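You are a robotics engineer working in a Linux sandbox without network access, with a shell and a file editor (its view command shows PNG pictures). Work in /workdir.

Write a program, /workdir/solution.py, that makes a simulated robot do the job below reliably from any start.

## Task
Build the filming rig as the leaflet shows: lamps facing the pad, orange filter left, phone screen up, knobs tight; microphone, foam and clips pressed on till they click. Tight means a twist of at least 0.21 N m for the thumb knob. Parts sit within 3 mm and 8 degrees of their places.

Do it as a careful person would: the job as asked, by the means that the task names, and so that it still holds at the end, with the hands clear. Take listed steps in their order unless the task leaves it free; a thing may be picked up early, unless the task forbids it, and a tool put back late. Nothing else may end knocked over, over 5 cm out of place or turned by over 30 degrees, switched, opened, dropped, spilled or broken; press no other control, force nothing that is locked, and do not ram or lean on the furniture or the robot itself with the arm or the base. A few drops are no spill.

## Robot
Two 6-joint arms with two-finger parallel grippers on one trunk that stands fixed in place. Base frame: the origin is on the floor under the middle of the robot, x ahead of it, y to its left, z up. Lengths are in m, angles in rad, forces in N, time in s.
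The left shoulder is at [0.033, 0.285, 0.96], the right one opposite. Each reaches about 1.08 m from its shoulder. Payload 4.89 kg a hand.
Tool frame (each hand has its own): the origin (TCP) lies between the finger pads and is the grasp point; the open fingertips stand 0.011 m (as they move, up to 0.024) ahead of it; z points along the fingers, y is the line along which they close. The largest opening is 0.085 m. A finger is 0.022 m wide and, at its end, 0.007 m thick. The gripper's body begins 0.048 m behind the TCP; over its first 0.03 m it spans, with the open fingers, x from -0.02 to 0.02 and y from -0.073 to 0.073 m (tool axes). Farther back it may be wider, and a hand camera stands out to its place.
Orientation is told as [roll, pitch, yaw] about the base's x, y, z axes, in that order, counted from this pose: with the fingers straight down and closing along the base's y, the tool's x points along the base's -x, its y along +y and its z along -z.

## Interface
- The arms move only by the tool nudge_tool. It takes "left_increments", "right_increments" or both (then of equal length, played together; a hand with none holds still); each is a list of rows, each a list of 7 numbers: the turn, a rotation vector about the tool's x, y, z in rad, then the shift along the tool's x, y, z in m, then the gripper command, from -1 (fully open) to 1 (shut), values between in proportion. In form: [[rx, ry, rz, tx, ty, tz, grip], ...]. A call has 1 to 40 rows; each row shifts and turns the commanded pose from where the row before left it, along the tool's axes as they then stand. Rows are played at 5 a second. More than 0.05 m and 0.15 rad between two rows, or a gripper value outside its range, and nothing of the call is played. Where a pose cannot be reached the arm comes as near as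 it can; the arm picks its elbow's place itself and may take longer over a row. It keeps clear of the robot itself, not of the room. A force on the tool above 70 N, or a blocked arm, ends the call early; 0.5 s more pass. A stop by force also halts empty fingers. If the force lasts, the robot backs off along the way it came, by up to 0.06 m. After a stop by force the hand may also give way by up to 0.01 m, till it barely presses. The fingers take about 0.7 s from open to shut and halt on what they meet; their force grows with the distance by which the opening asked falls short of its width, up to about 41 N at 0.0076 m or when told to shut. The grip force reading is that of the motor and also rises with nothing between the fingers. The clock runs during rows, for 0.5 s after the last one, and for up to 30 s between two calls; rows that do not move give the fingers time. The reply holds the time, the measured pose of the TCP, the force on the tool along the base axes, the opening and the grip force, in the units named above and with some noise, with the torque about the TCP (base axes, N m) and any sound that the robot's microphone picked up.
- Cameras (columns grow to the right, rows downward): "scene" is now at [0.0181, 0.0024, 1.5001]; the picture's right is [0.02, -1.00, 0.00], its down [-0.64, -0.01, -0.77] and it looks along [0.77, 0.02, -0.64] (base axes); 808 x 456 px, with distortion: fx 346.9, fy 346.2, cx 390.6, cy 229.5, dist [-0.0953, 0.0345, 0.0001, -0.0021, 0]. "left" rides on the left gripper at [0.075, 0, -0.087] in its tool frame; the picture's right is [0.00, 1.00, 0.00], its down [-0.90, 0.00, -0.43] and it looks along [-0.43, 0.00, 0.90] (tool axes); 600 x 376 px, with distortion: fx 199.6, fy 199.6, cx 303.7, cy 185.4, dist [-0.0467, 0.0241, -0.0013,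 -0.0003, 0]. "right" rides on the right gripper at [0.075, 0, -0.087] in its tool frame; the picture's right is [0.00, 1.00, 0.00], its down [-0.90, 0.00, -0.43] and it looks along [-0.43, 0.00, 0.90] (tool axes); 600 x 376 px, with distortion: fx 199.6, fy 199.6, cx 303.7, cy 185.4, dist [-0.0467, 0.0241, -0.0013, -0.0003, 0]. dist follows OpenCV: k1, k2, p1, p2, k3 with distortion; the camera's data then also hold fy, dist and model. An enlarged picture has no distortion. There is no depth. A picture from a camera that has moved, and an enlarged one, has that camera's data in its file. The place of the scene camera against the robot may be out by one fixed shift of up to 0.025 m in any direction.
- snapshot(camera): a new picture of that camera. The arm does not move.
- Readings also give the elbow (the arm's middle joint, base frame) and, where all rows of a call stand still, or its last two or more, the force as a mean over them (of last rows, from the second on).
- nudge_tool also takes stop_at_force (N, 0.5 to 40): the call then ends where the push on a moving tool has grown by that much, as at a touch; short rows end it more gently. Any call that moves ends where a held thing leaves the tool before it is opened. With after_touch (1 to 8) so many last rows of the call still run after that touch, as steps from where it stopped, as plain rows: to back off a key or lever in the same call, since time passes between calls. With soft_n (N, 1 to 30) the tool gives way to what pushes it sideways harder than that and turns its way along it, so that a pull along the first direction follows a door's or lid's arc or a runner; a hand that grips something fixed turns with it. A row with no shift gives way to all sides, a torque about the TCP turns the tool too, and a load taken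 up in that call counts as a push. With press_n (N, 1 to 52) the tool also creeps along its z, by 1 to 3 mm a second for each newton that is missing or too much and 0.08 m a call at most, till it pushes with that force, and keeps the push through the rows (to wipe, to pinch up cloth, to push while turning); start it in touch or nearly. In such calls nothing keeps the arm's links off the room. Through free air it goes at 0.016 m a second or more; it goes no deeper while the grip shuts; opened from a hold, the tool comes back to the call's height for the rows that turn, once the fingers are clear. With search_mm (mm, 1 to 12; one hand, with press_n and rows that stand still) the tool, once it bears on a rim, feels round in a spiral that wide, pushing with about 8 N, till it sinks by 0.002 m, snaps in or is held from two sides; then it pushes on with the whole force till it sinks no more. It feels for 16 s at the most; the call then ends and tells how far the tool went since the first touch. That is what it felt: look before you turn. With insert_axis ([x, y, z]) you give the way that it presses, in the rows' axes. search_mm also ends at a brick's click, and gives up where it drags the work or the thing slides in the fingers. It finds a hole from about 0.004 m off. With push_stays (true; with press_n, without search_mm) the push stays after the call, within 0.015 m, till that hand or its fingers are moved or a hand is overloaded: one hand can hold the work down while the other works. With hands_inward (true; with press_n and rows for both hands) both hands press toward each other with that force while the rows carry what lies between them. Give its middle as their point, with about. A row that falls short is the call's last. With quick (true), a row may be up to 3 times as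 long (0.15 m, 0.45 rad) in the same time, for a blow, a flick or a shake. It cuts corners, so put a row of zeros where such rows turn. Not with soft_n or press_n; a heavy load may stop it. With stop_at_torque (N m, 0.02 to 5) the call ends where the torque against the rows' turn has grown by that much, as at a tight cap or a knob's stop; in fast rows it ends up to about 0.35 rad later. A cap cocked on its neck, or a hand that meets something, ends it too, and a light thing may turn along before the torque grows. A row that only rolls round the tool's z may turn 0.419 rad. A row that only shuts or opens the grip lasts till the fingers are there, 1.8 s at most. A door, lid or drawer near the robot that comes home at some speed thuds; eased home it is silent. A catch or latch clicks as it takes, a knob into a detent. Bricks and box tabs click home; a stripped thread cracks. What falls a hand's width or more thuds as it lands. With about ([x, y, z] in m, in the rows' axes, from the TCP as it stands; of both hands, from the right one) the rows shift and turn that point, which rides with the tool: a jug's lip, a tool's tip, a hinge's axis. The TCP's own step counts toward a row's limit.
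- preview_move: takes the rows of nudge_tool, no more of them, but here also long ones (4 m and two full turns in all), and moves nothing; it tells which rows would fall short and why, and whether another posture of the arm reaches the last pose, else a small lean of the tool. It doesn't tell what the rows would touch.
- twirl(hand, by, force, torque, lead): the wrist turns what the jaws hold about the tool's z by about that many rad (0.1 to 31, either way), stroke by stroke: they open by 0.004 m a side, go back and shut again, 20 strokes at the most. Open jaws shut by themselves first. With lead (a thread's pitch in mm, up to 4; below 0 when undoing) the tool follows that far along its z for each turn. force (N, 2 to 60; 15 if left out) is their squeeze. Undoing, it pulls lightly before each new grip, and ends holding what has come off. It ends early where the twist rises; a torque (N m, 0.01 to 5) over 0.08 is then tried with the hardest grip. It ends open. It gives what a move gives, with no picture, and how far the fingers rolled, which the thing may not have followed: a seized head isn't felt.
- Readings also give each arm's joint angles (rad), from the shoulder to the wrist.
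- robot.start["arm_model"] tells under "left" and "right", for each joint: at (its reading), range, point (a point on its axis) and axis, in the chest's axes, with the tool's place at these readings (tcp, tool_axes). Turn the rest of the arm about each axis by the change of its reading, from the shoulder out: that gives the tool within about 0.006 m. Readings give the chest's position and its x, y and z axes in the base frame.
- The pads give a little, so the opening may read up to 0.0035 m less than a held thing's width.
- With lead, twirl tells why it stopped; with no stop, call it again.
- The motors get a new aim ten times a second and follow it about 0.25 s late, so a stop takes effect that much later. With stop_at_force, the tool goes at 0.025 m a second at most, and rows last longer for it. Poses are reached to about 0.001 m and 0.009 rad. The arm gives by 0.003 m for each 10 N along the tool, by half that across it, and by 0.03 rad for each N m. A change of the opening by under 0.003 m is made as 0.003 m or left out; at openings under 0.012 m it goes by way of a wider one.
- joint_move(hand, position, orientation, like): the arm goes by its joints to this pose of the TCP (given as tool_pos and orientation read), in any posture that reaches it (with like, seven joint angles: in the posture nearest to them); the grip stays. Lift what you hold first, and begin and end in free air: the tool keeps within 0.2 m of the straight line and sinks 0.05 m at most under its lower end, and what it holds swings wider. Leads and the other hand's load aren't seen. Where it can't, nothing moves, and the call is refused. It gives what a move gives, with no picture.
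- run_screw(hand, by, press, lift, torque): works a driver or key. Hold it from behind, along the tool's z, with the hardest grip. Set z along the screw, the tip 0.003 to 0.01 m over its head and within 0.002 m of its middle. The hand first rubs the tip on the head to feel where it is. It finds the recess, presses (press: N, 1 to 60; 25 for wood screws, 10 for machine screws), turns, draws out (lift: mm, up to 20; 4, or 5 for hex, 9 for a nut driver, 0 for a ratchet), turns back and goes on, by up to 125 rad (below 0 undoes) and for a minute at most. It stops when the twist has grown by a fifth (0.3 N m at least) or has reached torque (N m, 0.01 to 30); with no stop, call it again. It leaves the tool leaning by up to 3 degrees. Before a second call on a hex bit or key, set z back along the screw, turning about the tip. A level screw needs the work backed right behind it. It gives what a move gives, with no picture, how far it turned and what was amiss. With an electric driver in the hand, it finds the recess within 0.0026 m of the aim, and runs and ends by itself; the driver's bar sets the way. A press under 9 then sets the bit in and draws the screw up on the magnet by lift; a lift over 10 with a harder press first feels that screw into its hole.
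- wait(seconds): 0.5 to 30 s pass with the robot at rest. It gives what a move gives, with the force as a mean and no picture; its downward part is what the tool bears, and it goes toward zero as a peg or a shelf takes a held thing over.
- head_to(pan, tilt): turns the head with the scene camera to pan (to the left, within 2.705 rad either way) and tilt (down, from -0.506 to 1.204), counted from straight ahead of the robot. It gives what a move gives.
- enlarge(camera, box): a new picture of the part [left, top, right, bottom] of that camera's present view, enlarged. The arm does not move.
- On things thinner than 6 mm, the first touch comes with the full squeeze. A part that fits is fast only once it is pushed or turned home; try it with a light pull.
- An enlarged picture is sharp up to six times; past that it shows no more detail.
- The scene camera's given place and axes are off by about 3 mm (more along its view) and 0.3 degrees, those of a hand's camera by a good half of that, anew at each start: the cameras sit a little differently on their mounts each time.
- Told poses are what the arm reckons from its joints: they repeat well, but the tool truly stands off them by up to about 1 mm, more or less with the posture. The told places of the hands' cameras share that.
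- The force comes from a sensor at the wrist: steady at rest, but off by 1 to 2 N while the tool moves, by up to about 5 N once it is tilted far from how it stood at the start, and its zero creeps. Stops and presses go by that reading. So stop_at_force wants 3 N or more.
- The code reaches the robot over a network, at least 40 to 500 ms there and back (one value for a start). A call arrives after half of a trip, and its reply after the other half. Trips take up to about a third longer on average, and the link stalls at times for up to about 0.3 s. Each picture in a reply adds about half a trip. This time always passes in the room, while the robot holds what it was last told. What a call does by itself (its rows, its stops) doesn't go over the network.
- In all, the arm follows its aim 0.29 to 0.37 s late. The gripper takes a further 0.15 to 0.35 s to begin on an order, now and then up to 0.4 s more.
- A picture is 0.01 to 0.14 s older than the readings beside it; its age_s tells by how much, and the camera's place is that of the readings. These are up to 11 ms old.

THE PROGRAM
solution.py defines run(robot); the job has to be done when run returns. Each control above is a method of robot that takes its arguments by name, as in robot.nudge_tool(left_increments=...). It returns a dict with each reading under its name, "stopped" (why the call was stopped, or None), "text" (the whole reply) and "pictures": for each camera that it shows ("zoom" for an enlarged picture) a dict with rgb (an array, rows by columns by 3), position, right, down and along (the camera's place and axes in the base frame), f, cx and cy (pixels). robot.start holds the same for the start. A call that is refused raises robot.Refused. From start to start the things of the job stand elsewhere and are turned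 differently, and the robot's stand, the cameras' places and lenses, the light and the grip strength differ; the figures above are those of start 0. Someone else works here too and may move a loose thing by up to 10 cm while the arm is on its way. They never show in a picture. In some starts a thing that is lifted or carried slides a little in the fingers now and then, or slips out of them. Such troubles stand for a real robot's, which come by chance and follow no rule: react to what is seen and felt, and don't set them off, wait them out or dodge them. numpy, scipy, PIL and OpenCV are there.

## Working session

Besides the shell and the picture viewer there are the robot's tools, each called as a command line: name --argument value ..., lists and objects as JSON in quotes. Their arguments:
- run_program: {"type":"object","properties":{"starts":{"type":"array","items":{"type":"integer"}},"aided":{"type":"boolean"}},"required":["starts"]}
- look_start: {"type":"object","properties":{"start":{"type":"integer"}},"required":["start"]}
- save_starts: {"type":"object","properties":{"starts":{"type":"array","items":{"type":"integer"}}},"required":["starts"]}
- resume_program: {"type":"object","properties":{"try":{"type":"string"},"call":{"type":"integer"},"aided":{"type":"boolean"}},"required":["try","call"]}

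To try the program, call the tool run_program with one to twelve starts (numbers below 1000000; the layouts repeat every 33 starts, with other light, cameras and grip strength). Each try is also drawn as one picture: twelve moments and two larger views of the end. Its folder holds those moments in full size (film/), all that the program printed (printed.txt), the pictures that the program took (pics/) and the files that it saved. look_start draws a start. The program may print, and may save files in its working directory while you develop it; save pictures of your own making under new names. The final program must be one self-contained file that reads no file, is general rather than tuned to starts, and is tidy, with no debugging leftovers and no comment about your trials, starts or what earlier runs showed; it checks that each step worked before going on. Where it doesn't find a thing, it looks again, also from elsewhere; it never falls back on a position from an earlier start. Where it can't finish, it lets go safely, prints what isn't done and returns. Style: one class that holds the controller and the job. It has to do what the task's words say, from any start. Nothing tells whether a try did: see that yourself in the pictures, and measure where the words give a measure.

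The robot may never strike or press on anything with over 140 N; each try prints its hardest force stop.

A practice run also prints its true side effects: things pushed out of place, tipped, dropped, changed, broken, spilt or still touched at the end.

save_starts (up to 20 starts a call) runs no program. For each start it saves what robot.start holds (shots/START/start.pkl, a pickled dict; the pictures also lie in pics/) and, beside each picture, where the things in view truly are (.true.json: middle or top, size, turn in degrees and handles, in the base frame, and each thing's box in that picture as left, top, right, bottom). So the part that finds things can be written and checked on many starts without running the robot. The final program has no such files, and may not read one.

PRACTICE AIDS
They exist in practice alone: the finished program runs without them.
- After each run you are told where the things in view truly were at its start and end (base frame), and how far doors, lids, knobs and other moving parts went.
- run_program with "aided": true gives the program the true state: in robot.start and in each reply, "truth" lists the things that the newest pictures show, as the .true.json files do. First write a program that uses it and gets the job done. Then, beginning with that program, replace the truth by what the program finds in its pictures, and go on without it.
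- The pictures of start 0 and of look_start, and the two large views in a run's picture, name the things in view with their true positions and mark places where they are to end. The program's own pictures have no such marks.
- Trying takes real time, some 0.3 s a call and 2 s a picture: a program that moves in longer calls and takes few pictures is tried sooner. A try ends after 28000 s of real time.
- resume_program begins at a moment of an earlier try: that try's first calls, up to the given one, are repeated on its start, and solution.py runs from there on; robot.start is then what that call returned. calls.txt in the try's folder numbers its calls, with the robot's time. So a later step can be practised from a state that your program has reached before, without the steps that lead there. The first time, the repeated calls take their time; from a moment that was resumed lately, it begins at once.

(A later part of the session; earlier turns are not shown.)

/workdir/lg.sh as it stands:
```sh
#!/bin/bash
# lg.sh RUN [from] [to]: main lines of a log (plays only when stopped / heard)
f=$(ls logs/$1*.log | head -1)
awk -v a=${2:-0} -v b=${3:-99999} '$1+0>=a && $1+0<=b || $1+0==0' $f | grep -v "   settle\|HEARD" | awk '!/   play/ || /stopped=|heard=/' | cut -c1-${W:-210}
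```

```bash
cd /workdir; ls logs | tail -5; W=190 ./lg.sh 019_start7; echo; W=190 ./lg.sh 019_start0 | head -90
```

```text
019_start0.log
019_start15.log
019_start26.log
019_start7.log
exp15.log
   0     0 ==== checkpoint base real 10 cpu 6
   3    11 calibrate right 0.92 [-1.56 -0.71  0.4 ]
  23    50 calibrate left 0.91 [ 1.68 -2.17 -0.29]
  34    68 stock base 0.85 at [781. -11. 760.] up [0. 0. 1.] low 740.3 
  34    68 TROUBLE base no free way for the arm
  34    68 ==== checkpoint base real 55 cpu 14
  34    68 TROUBLE base no free way for the arm
  34    68 ==== checkpoint base real 55 cpu 14
  34    68 TROUBLE base no free way for the arm
  34    68 ==== checkpoint base real 55 cpu 15
  34    68 TROUBLE base no free way for the arm
  34    68 ==== checkpoint base real 55 cpu 15
  34    68 TROUBLE base no free way for the arm
  34    68 ==== checkpoint base real 55 cpu 15
  34    68 TROUBLE base no free way for the arm
  34    68 ==== checkpoint base real 56 cpu 15
  34    68 TROUBLE base no free way for the arm
  34    68 ==== checkpoint base real 56 cpu 15
  34    68 TROUBLE base no free way for the arm
  34    68 Traceback (most recent call last):
  File "rig", line 1824, in run
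    b.build()
    ~~~~~~~^^
  File "rig", line 1756, in build
    self.clear_way(hand)
    ~~~~~~~~~~~~~~^^^^^^
  File "rig", line 1102, in clear_way
    self.follow(other, PARKED[other.name])
    ~~~~~~~~~~~^^^^^^^^^^^^^^^^^^^^^^^^^^^
  File "rig", line 1112, in follow
    raise Trouble("no free way for the arm")
load.Trouble: no free way for the arm


   0     0 ==== checkpoint base real 10 cpu 6
   3    13 calibrate right 0.92 [-0.97 -1.52 -1.13]
  23    52 calibrate left 0.92 [ 0.97 -1.51 -3.32]
  34    70 stock base 0.76 at [823.  52. 760.] up [-0. -0.  1.] low 740.2 
  38    84 base 0.85 d [-0.5  0.7  0.3] r [-0.   0.   0.6]
  38    84 stock bridge 0.75 at [832. 460. 765.] up [0. 0. 1.] low 758.9 
  38    84 stock phone 0.74 at [ 778. -334.  759.] up [-0.  0.  1.] low 754.7 
  38    84 stock pad 0.62 at [935. 348. 755.] up [-0. -0.  1.] low 748.3 
  38    84 stock orange filter 0.28 at [796. 346. 774.] up [-0.03 -0.01  1.  ] low 747.8 
  38    84 stock blue filter 0.40 at [ 793. -229.  774.] up [-0.  0.  1.] low 748.0 
  38    84 stock upright 0.95 at [ 948. -143.  834.] up [0. 0. 1.] low 748.0 
  38    84 stock upright 1.00 at [ 949. -145.  834.] up [ 0.02 -0.02  1.  ] low 748.0 
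  38    84 stock microphone 0.67 at [ 938. -334.  792.] up [-0. -0.  1.] low 748.4 
  38    84 stock clip 0.91 at [ 882. -200.  759.] up [-0.09 -0.02  1.  ] low 748.1 
  38    84 stock clip 0.63 at [811. 208. 754.] up [-0.29  0.05 -0.95] low 741.3 
  38    84 stock foam 0.98 at [ 938. -244.  765.] up [ 0. -0.  1.] low 747.9 
  38    84 stock battery 0.70 at [ 842. -422.  746.] up [ 1. -0.  0.] low 740.2 
  38    84 stock battery 0.76 at [690. 315. 767.] up [-0.  0.  1.] low 748.0 
  38    84 stock lamp 0.33 at [ 721. -174.  773.] up [-0.02 -0.06  1.  ] low 747.9 
  38    84 stock lamp 0.37 at [674. 227. 773.] up [-0.  0.  1.] low 748.1 
  38    84 stock knob 0.73 at [ 815. -125.  757.] up [-0. -0.  1.] low 748.1 
  38    84 stock knob 0.38 at [750. 265. 759.] up [ 0.12 -0.09  0.99] low 748.2 
  38    84 ==== checkpoint pad real 92 cpu 40
  42   116 inspect pad support 0.39 of [0.39 0.26] d [-2.7 43.  18.3] r [ -23.5   27.1 -129.4] at [932. 391. 773.] up [-0.17  0.45  0.88] low 739.1
  42   116 TROUBLE pad it is not where it was
  42   116 ==== checkpoint pad real 103 cpu 41
  74   180 stock base 0.78 at [822.  57. 760.] up [ 0. -0.  1.] low 740.3 d [-1.   3.6 -0.2] r [ 0.  -0.   0.1]
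  78   191 base 0.90 d [0.3 0.1 0.1] r [-0.  0.  0.]
  78   191 stock bridge 0.75 at [822. 503. 763.] up [ 0. -0.  1.] low 757.1 d [-9.7 42.5 -1.8] r [   0.    -0.  -170.5]
  78   191 stock phone 0.77 at [ 778. -335.  758.] up [ 0. -0.  1.] low 753.8 d [-0.3 -0.8 -0.8] r [-0.  -0.   0.6]
  78   191 stock pad 0.59 at [942. 410. 755.] up [0. 0. 1.] low 748.0 d [ 7.4 61.6 -0.3] r [   0.     0.  -170.4]
  78   191 stock orange filter 0.40 at [805. 389. 774.] up [-0. -0.  1.] low 748.1 d [ 9.  42.4  0.1] r [ 1.5  0.5 10.3]
  78   191 stock blue filter 0.48 at [ 793. -229.  774.] up [0. 0. 1.] low 748.0 d [0.1 0.  0.1] r [ 0.  -0.  -1.3]
  78   191 stock upright 0.58 at [ 948. -143.  835.] up [ 0. -0.  1.] low 748.8 d [ 0.3 -0.1  0.8] r [-0.  -0.1 -0.4]
  78   191 stock upright 0.74 at [ 948. -144.  834.] up [ 0. -0.  1.] low 748.7 d [-0.8  1.   0.4] r [ 0.7  0.8 -0.9]
  78   191 stock microphone 0.61 at [ 938. -334.  792.] up [-0. -0.  1.] low 748.1 d [ 0.3 -0.2 -0.3] r [-0.  -0.   1.5]
  78   191 stock clip 0.92 at [ 883. -199.  757.] up [ 0. -0.  1.] low 748.2 d [ 1.   0.3 -1.4] r [ 3.5 -4.2  0. ]
  78   191 stock clip 0.49 at [812. 206. 753.] up [ 0.17 -0.06 -0.98] low 741.0 d [ 1.  -1.7 -0.7] r [-27.6  -1.2  -3.6]
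  78   191 stock foam 0.76 at [ 938. -244.  757.] up [ 0.  0. -1.] low 739.9 d [ 0.2 -0.4 -8.1] r [  11.9 -179.6    0. ]
  78   191 stock battery 0.69 at [ 844. -422.  753.] up [ 1. -0. -0.] low 748.0 d [ 1.4 -0.1  7.8] r [0.  0.  0.2]
  78   191 stock battery 0.62 at [707. 336. 767.] up [-0.  0.  1.] low 747.9 d [16.5 20.6 -0.1] r [-0.  0. 10.]
  78   191 stock lamp 0.30 at [ 720. -173.  772.] up [ 0. -0.  1.] low 748.0 d [-1.5  0.6 -0.6] r [ 1.9  3.  -1. ]
  78   191 stock lamp 0.27 at [855. 157. 766.] up [-0.06  0.07 -1.  ] low 739.4 d [181.  -70.5  -6.5] r [ -37.8 -173.9    7.5]
  78   191 stock knob 0.62 at [ 815. -125.  757.] up [-0. -0.  1.] low 748.2 d [0.2 0.2 0.1] r [-0.  -0.   8.9]
  78   191 stock knob 0.45 at [773. 297. 757.] up [ 0. -0.  1.] low 748.0 d [23.4 32.  -1.2] r [ 4.3  7.5 -5.8]
  82   219 inspect pad support 0.49 of [0.49 0.23] d [ 4.8 39.9 -2. ] r [ 0.9 -8.7  9.8] at [947. 450. 752.] up [ 0.15 -0.01  0.99] low 741.3
  82   219 TROUBLE pad it is not where it was
  82   219 ==== checkpoint pad real 171 cpu 69
 114   281 stock base 0.79 at [822.  56. 760.] up [-0.  0.  1.] low 740.4 d [-0.9  2.7 -0.3] r [ 0.  -0.   0.2]
 118   292 base 0.81 d [-0.5 -0.1  0.2] r [-0.  0. -0.]
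 118   292 stock bridge 0.77 at [810. 541. 760.] up [ 0. -0.  1.] low 753.5 d [-12.6  38.4  -3.7] r [ 0.   0.  10.1]
 118   292 stock phone 0.76 at [ 778. -334.  760.] up [0. 0. 1.] low 755.9 d [0.3 0.4 2.1] r [ 0.  -0.  -0.3]
 118   292 stock pad 0.56 at [943. 470. 755.] up [-0.  0.  1.] low 748.1 d [ 0.7 60.1  0.1] r [-0.   0.  10.1]
 118   292 stock orange filter 0.36 at [812. 426. 775.] up [ 0.08 -0.04  1.  ] low 747.8 d [ 7.6 36.6  0.5] r [ 5.  -1.3  9.5]
 118   292 stock blue filter 0.37 at [ 793. -229.  774.] up [0. 0. 1.] low 748.1 d [-0.1  0.3  0. ] r [ 0.   0.  -0.6]
 118   292 stock upright 0.92 at [ 948. -143.  834.] up [0. 0. 1.] low 748.0 d [-0.3  0.  -0.8] r [ 0.   0.1 -0.8]
 118   292 stock upright 0.99 at [ 948. -143.  834.] up [ 0. -0.  1.] low 748.0 d [-0.2  0.1 -0.7] r [ 0.2  0.  -0.8]
 118   292 stock microphone 0.64 at [ 938. -334.  792.] up [-0. -0.  1.] low 748.4 d [-0.2  0.4  0.3] r [0.  0.  1.4]
 118   292 stock clip 0.92 at [ 883. -200.  757.] up [ 0. -0.  1.] low 748.1 d [-0.4 -0.3 -0.1] r [-0.  -0.  -0.1]
 118   292 stock clip 0.73 at [813. 206. 752.] up [-0.07 -0.02 -1.  ] low 741.6 d [ 0.6 -0.5 -1.6] r [13.8 -0.7  1.3]
 118   292 stock foam 0.98 at [ 938. -243.  765.] up [ 0. -0.  1.] low 748.1 d [-0.1  0.7  8.3] r [  2.1 180.   -0. ]
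 118   292 stock battery 0.68 at [ 843. -422.  746.] up [ 1. -0.  0.] low 740.2 d [-1.3  0.4 -7.7] r [-0.  -0.  -0.4]
 118   292 stock battery 0.73 at [724. 356. 767.] up [-0.  0.  1.] low 748.0 d [16.7 20.8  0.1] r [ 0.   0.  10.4]
 118   292 stock lamp 0.42 at [659. 249. 756.] up [-1. -0. -0.] low 740.1 d [-60.6 422.  -16.3] r [-88.1 -40.5  65.2]
 118   292 stock lamp 0.36 at [ 721. -173.  773.] up [-0.03 -0.04  1.  ] low 748.4 d [-134.5 -330.1    7.3] r [135.7 116.2  -8. ]
 118   292 stock knob 0.69 at [ 815. -125.  757.] up [ 0. -0.  1.] low 748.1 d [-0.  -0.3 -0.1] r [-0.  -0.   1.8]
 118   292 stock knob 0.55 at [796. 330. 757.] up [-0. -0.  1.] low 748.1 d [22.5 32.6  0.1] r [ 0.   0.  -6.5]
 122   316 inspect pad support 0.79 of [0.79 0.19] d [-5.6 36.5  4.8] r [7.3 2.5 5.8] at [937. 506. 759.] up [0.   0.13 0.99] low 745.8
 122   316 PLAN pad 0.56 left 1 tilt [7.74 0.01] w 58.20
 125   323 pick pad left gap 78.2 support 0.63 d [ 0.4 -0.4 -0.1] r [0.2 0.1 0.1]
 128   328    play left 14 {'stop_at_force': 7} miss [ 3.3 -5.4 43.3] [-0.2 -0.3  0.2] F [-0.6  0.   2.9] open 78.4 stopped=stopped in row 3 (left hand): FORCE
 128   328 TROUBLE pad the fingers met something on their way
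 130   331 ==== checkpoint pad real 238 cpu 94
 162   395 stock base 0.77 at [824.  55. 760.] up [ 0. -0.  1.] low 740.2 d [ 1.2  1.7 -0.6] r [ 0.  -0.  -0.1]
 166   404 base 0.90 d [0.3 0.1 0.1] r [-0.   0.   0.1]
 166   404 stock bridge 0.79 at [799. 562. 765.] up [-0. -0.  1.] low 758.6 d [-10.9  20.5   5.2] r [-0.   0.   5.1]
 166   404 stock phone 0.83 at [ 780. -336.  759.] up [ 0. -0.  1.] low 754.7 d [ 1.7 -1.2 -1.2] r [ -0.   -0.  179.6]
 166   404 stock pad 0.52 at [939. 506. 755.] up [ 0. -0.  1.] low 748.1 d [ 1.2 -0.2 -4.7] r [-7.4 -2.9 -0.3]
 166   404 stock orange filter 0.42 at [815. 444. 774.] up [ 0.09 -0.03  1.  ] low 747.3 d [ 2.3 18.8 -0.8] r [0.4 1.3 5.7]
 166   404 stock blue filter 0.74 at [ 794. -230.  774.] up [0. 0. 1.] low 747.9 d [ 1.2 -1.4 -0.2] r [-0.  -0.   0.1]
 166   404 stock upright 0.51 at [ 950. -145.  834.] up [-0.  0.  1.] low 748.0 d [ 2.1 -1.5 -0. ] r [0.  0.  0.3]
 166   404 stock upright 0.68 at [ 947. -150.  834.] up [ 0. -0.  1.] low 748.0 d [-1.2 -6.7  0.1] r [-0.2 -0.2 -0.5]
 166   404 stock microphone 0.62 at [ 939. -335.  792.] up [-0.  0.  1.] low 748.2 d [ 1.3 -1.7 -0.2] r [ 0.   0.  -9.5]
 166   404 stock clip 0.85 at [ 884. -201.  757.] up [0. 0. 1.] low 748.0 d [ 1.4 -1.4 -0.1] r [ 0.  -0.  -0.1]
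 166   404 stock clip 0.56 at [811. 205. 752.] up [-0.09  0.02 -1.  ] low 741.2 d [-1.7 -0.9 -0.1] r [ 1.9  2.2 -0.7]
 166   404 stock foam 0.97 at [ 939. -245.  765.] up [0. 0. 1.] low 747.9 d [ 1.5 -1.6 -0.2] r [  0.  -0. -13.]
 166   404 stock battery 0.72 at [ 844. -424.  745.] up [ 1. -0.  0.] low 740.0 d [ 1.5 -1.5 -0.2] r [ 0.   0.  -0.1]
 166   404 stock battery 0.64 at [733. 371. 766.] up [0. 0. 1.] low 747.6 d [ 9.1 14.2 -0.4] r [ 0.  -0.   5.5]
 166   404 stock lamp 0.43 at [ 722. -174.  773.] up [-0. -0.  1.] low 748.1 d [  62.4 -423.    16.3] r [ 88.1  40.5 -65.2]
 166   404 stock lamp 0.64 at [ 806. -344.  767.] up [0.33 0.01 0.94] low 740.1 d [  85.5 -171.1   -6.7] r [  -0.4  -30.6 -161.6]
```

View /workdir/runs/019_start0/film.png

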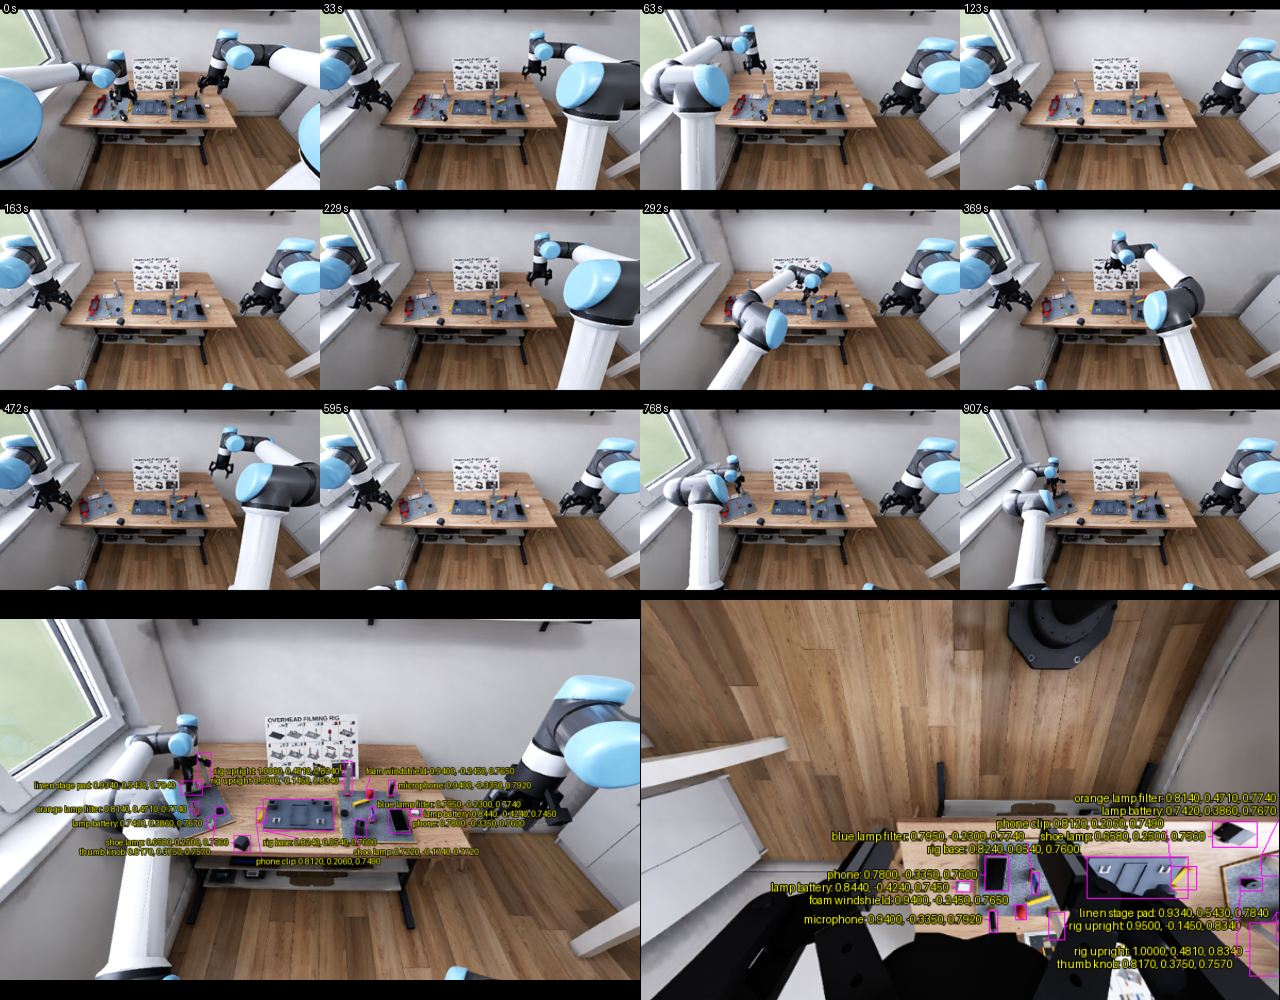

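```bash
cd /workdir; W=190 ./lg.sh 019_start26 | grep -v " stock [^b]\| stock bat\| stock bl\| stock br" | head -70
```

```text
   0     0 ==== checkpoint base real 10 cpu 6
   3    12 calibrate right 0.94 [-1.62 -1.37  3.14]
  23    59 calibrate left 0.92 [-0.92  1.72  0.36]
  34    80 stock base 0.79 at [912. 162. 760.] up [0. 0. 1.] low 740.1 
  38    95 base 0.90 d [-2.2  1.1  0.5] r [ 0.   0.  -0.1]
  38    95 ==== checkpoint pad real 98 cpu 40
  42   131 inspect pad support 1.00 of [1.   0.62] d [-2.9 -1.2  0.6] r [ 0.3  0.4 -0. ] at [967. 465. 755.] up [0.01 0.01 1.  ] low 748.3
  42   131 PLAN pad 0.75 left 1 tilt [0.5 0. ] w 58.20
  45   141 pick pad left gap 78.2 support 0.66 d [-1.1  1.4 -0.1] r [-0.  -0.1 -0. ]
  51   154 hold [0.58 0.92 0.93] d [-2.8  0.1  0.7] r [ 0. -1. -0.] open 58.1
  55   165 host base 2 support 0.80 d [-1.02 -0.24  1.05] r [0.05 0.04 0.03] lean [ 0.04 -0.05]
  57   168 hold [0.97 0.96 0.97] d [ 0.2 -0.  -0.5] r [0.1 0.4 0.1] open 58.1
  61   177    play left 16 {'stop_at_force': 6} miss [ 0.1  0.1 12.4] [0.  0.3 0.1] F [-0.2 -0.8  0.7] open 58.1 stopped=stopped in row 9 (left hand): FORCE
  61   177 IN 0 6 short 4.4 off [ 0.1 -0.   4.4] r [ 0.3 -0.   0.1] F [-0.2 -0.8  0.7]
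  67   186 host base 2 support 0.78 d [-0.28  0.06  0.24] r [ 0.01 -0.03  0.09] lean [ 0.01 -0.06]
  69   188 hold [0.96 0.96 0.96] d [ 0. -0. -0.] r [ 0.1  0.1 -0. ] open 58.1
  72   196    play left 16 {'stop_at_force': 6} miss [-0.2  0.5 12.4] [ 0.   0.2 -0. ] F [ 0.  -1.1  1.6] open 58.1 stopped=stopped in row 9 (left hand): FORCE
  72   196 IN 1 6 short 4.4 off [0.6 0.2 4.4] r [ 0.1 -0.1 -0. ] F [ 0.  -1.1  1.6]
  76   200 hold [0.98 0.97 0.98] d [ 0.  0. -0.] r [0. 0. 0.] open 58.1
  85   219    play left 16 {'stop_at_force': 6} miss [-0.3 -0.  12.5] [ 0.   0.2 -0. ] F [ 0.2 -0.6  1.4] open 58.1 stopped=stopped in row 9 (left hand): FORCE
  85   219 IN 2 6 short 4.5 off [0.  0.4 4.5] r [ 0.2 -0.  -0. ] F [ 0.2 -0.6  1.4]
  89   224 hold [0.98 0.97 0.98] d [ 0. -0.  0.] r [ 0. -0. -0.] open 58.1
  93   233    play left 16 {'stop_at_force': 6} miss [ 0.2 -0.1 12.3] [-0.   0.1 -0. ] F [ 0.1 -0.2  1.8] open 58.1 stopped=stopped in row 8 (left hand): FORCE
  93   233 IN 3 6 short 4.3 off [-0.1 -0.1  4.3] r [ 0.1 -0.  -0. ] F [ 0.1 -0.2  1.8]
  97   238 hold [0.97 0.97 0.99] d [ 0.  0. -0.] r [0.  0.1 0. ] open 58.1
 104   253    play left 16 {'stop_at_force': 6} miss [-0.4  0.  12.4] [-0.   0.1 -0. ] F [ 0.5 -0.5  1.8] open 58.1 stopped=stopped in row 9 (left hand): FORCE
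 104   253 IN 4 6 short 4.4 off [0.1 0.4 4.4] r [ 0.1  0.  -0. ] F [ 0.5 -0.5  1.8]
 108   257 hold [0.98 0.98 0.98] d [0. 0. 0.] r [-0.  0. -0.] open 58.1
 114   270    play left 16 {'stop_at_force': 6} miss [ 0.3 -0.1 12.4] [-0.   0.1 -0. ] F [ 0.4 -0.5  0.8] open 58.1 stopped=stopped in row 8 (left hand): FORCE
 114   270 IN 5 6 short 4.4 off [-0.1 -0.2  4.4] r [ 0.1 -0.  -0. ] F [ 0.4 -0.5  0.8]
 118   275 hold [0.98 0.98 0.98] d [-0. -0.  0.] r [ 0.  -0.1 -0. ] open 58.1
 123   286    play left 16 {'stop_at_force': 6} miss [-0.1  0.1 12.2] [-0.   0.4 -0. ] F [ 0.2 -0.3  0.3] open 58.1 stopped=stopped in row 9 (left hand): FORCE
 123   286 IN 6 6 short 4.2 off [0.1 0.3 4.2] r [ 0.4  0.  -0. ] F [ 0.2 -0.3  0.3]
 127   291 hold [0.98 0.98 0.98] d [ 0.  0. -0.] r [-0.   0.1 -0. ] open 58.1
 129   296    play left 16 {'stop_at_force': 6} miss [ 0.1 -0.  12.3] [ 0.   0.1 -0. ] F [-0.3 -0.3  1.5] open 58.1 stopped=stopped in row 8 (left hand): FORCE
 129   296 IN 7 6 short 4.3 off [-0.1 -0.1  4.3] r [ 0.1 -0.  -0. ] F [-0.3 -0.3  1.5]
 135   305 host base 2 support 0.82 d [-0.14  0.11 -0.2 ] r [-0.   -0.05 -0.03] lean [-0.03 -0.05]
 137   308 hold [0.96 0.97 0.97] d [-0. -0.  0.] r [ 0. -0. -0.] open 58.1
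 139   312    play left 16 {'stop_at_force': 6} miss [ 0.2  0.  12.6] [ 0. -0.  0.] F [ 0.  -0.1  1.2] open 58.1 stopped=stopped in row 8 (left hand): FORCE
 139   312 IN 8 6 short 4.6 off [ 0.  -0.2  4.6] r [-0. -0.  0.] F [ 0.  -0.1  1.2]
 143   317 hold [0.98 0.97 0.98] d [-0.  0.  0.] r [-0.  0.  0.] open 58.1
 148   328    play left 16 {'stop_at_force': 6} miss [ 0.3  0.1 12.9] [ 0.  -0.1  0. ] F [ 0.1 -0.2  0.4] open 58.1 stopped=stopped in row 8 (left hand): FORCE
 148   328 IN 9 6 short 4.9 off [ 0.2 -0.3  4.9] r [-0.1 -0.   0. ] F [ 0.1 -0.2  0.4]
 152   333 hold [0.95 0.96 0.96] d [-0. -0.  0.] r [ 0. -0. -0.] open 58.1
 154   338    play left 16 {'stop_at_force': 6} miss [-0.1 -0.2 12.6] [ 0. -0.  0.] F [1.  0.  2.3] open 58.1 stopped=stopped in row 9 (left hand): FORCE
 154   338 IN 10 6 short 4.6 off [-0.1  0.1  4.6] r [-0. -0.  0.] F [1.  0.  2.3]
 158   342 hold [0.97 0.97 0.98] d [0. 0. 0.] r [-0.   0.1  0. ] open 58.1
 160   347    play left 16 {'stop_at_force': 6} miss [-0.   0.1 12.6] [ 0.1  0.1 -0. ] F [-0.1 -0.4  0.9] open 58.1 stopped=stopped in row 8 (left hand): FORCE
 160   347 IN 11 6 short 4.5 off [0.1 0.  4.5] r [ 0.1 -0.1 -0. ] F [-0.1 -0.4  0.9]
 164   352 hold [0.98 0.98 0.97] d [-0.   0.  -0.1] r [ 0.  0. -0.] open 58.1
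 166   357    play left 16 {'stop_at_force': 6} miss [-0.   0.1 12.8] [ 0.   0.1 -0. ] F [0.  0.  1.3] open 58.1 stopped=stopped in row 8 (left hand): FORCE
 166   357 IN 12 6 short 4.8 off [0.1 0.1 4.8] r [ 0.1 -0.  -0. ] F [0.  0.  1.3]
 170   361 hold [0.96 0.96 0.96] d [ 0. -0.  0.] r [ 0.  0. -0.] open 58.1
 180   382    play left 16 {'stop_at_force': 6} miss [-0.3  0.  12.3] [-0.   0.3  0.1] F [-0.7 -0.1  1.1] open 58.1 stopped=stopped in row 8 (left hand): FORCE
 180   382 IN 13 6 short 4.2 off [0.1 0.4 4.2] r [0.3 0.  0.1] F [-0.7 -0.1  1.1]
 184   391 hold [0.93 0.93 0.94] d [-0.1 -0.1  0.2] r [ 0.  -0.1  0. ] open 58.1
 186   396    play left 18 {'stop_at_force': 4} miss [ 0.7 -0.5 11.1] [-0.3 -0.  -0.1] F [ 0.1 -0.4  1. ] open 58.1 stopped=stopped in row 9 (left hand): FORCE
 186   396 PUT off [ 0.8 -0.7  8.2] r [-0.3 -0.  -0.1] F [ 0.1 -0.4  1. ]
 188   400 TROUBLE pad it does not go in
 188   400 ==== checkpoint pad real 241 cpu 47
 220   474 stock base 0.77 at [912. 162. 760.] up [0. 0. 1.] low 740.1 d [ 3.8 -1.  -1.6] r [-0.1  0.  -0. ]
 224   485 base 0.92 d [ 1.6  0.4 -0.3] r [ 0.  -0.  -0.1]
 228   510 inspect pad support 0.98 of [0.98 0.53] d [-2.1  1.9 -0.7] r [ 0.1 -0.  -0.2] at [737.  48. 750.] up [ 0.   -0.07  1.  ] low 739.8
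 228   510 PLAN pad 0.55 left 1 tilt [4.04 0.07] w 58.20
 231   520 pick pad left gap 78.2 support 0.60 d [1.3 0.8 0.4] r [-0.3 -0.  -0. ]
 231   520 TROUBLE pad it is not where it was
 231   520 ==== checkpoint pad real 308 cpu 70
 263   597 stock base 0.81 at [912. 162. 760.] up [0. 0. 1.] low 740.1 d [ 2.  -1.9 -1.2] r [-0.1  0.   0.1]
 267   608 base 0.87 d [-0.6 -1.3  0. ] r [-0.   0.   0.1]
 271   635 inspect pad support 0.88 of [0.88 0.49] d [-3.1  1.5  1.7] r [1.1 0.  0. ] at [736.  48. 751.] up [ 0.   -0.08  1.  ] low 740.4
```

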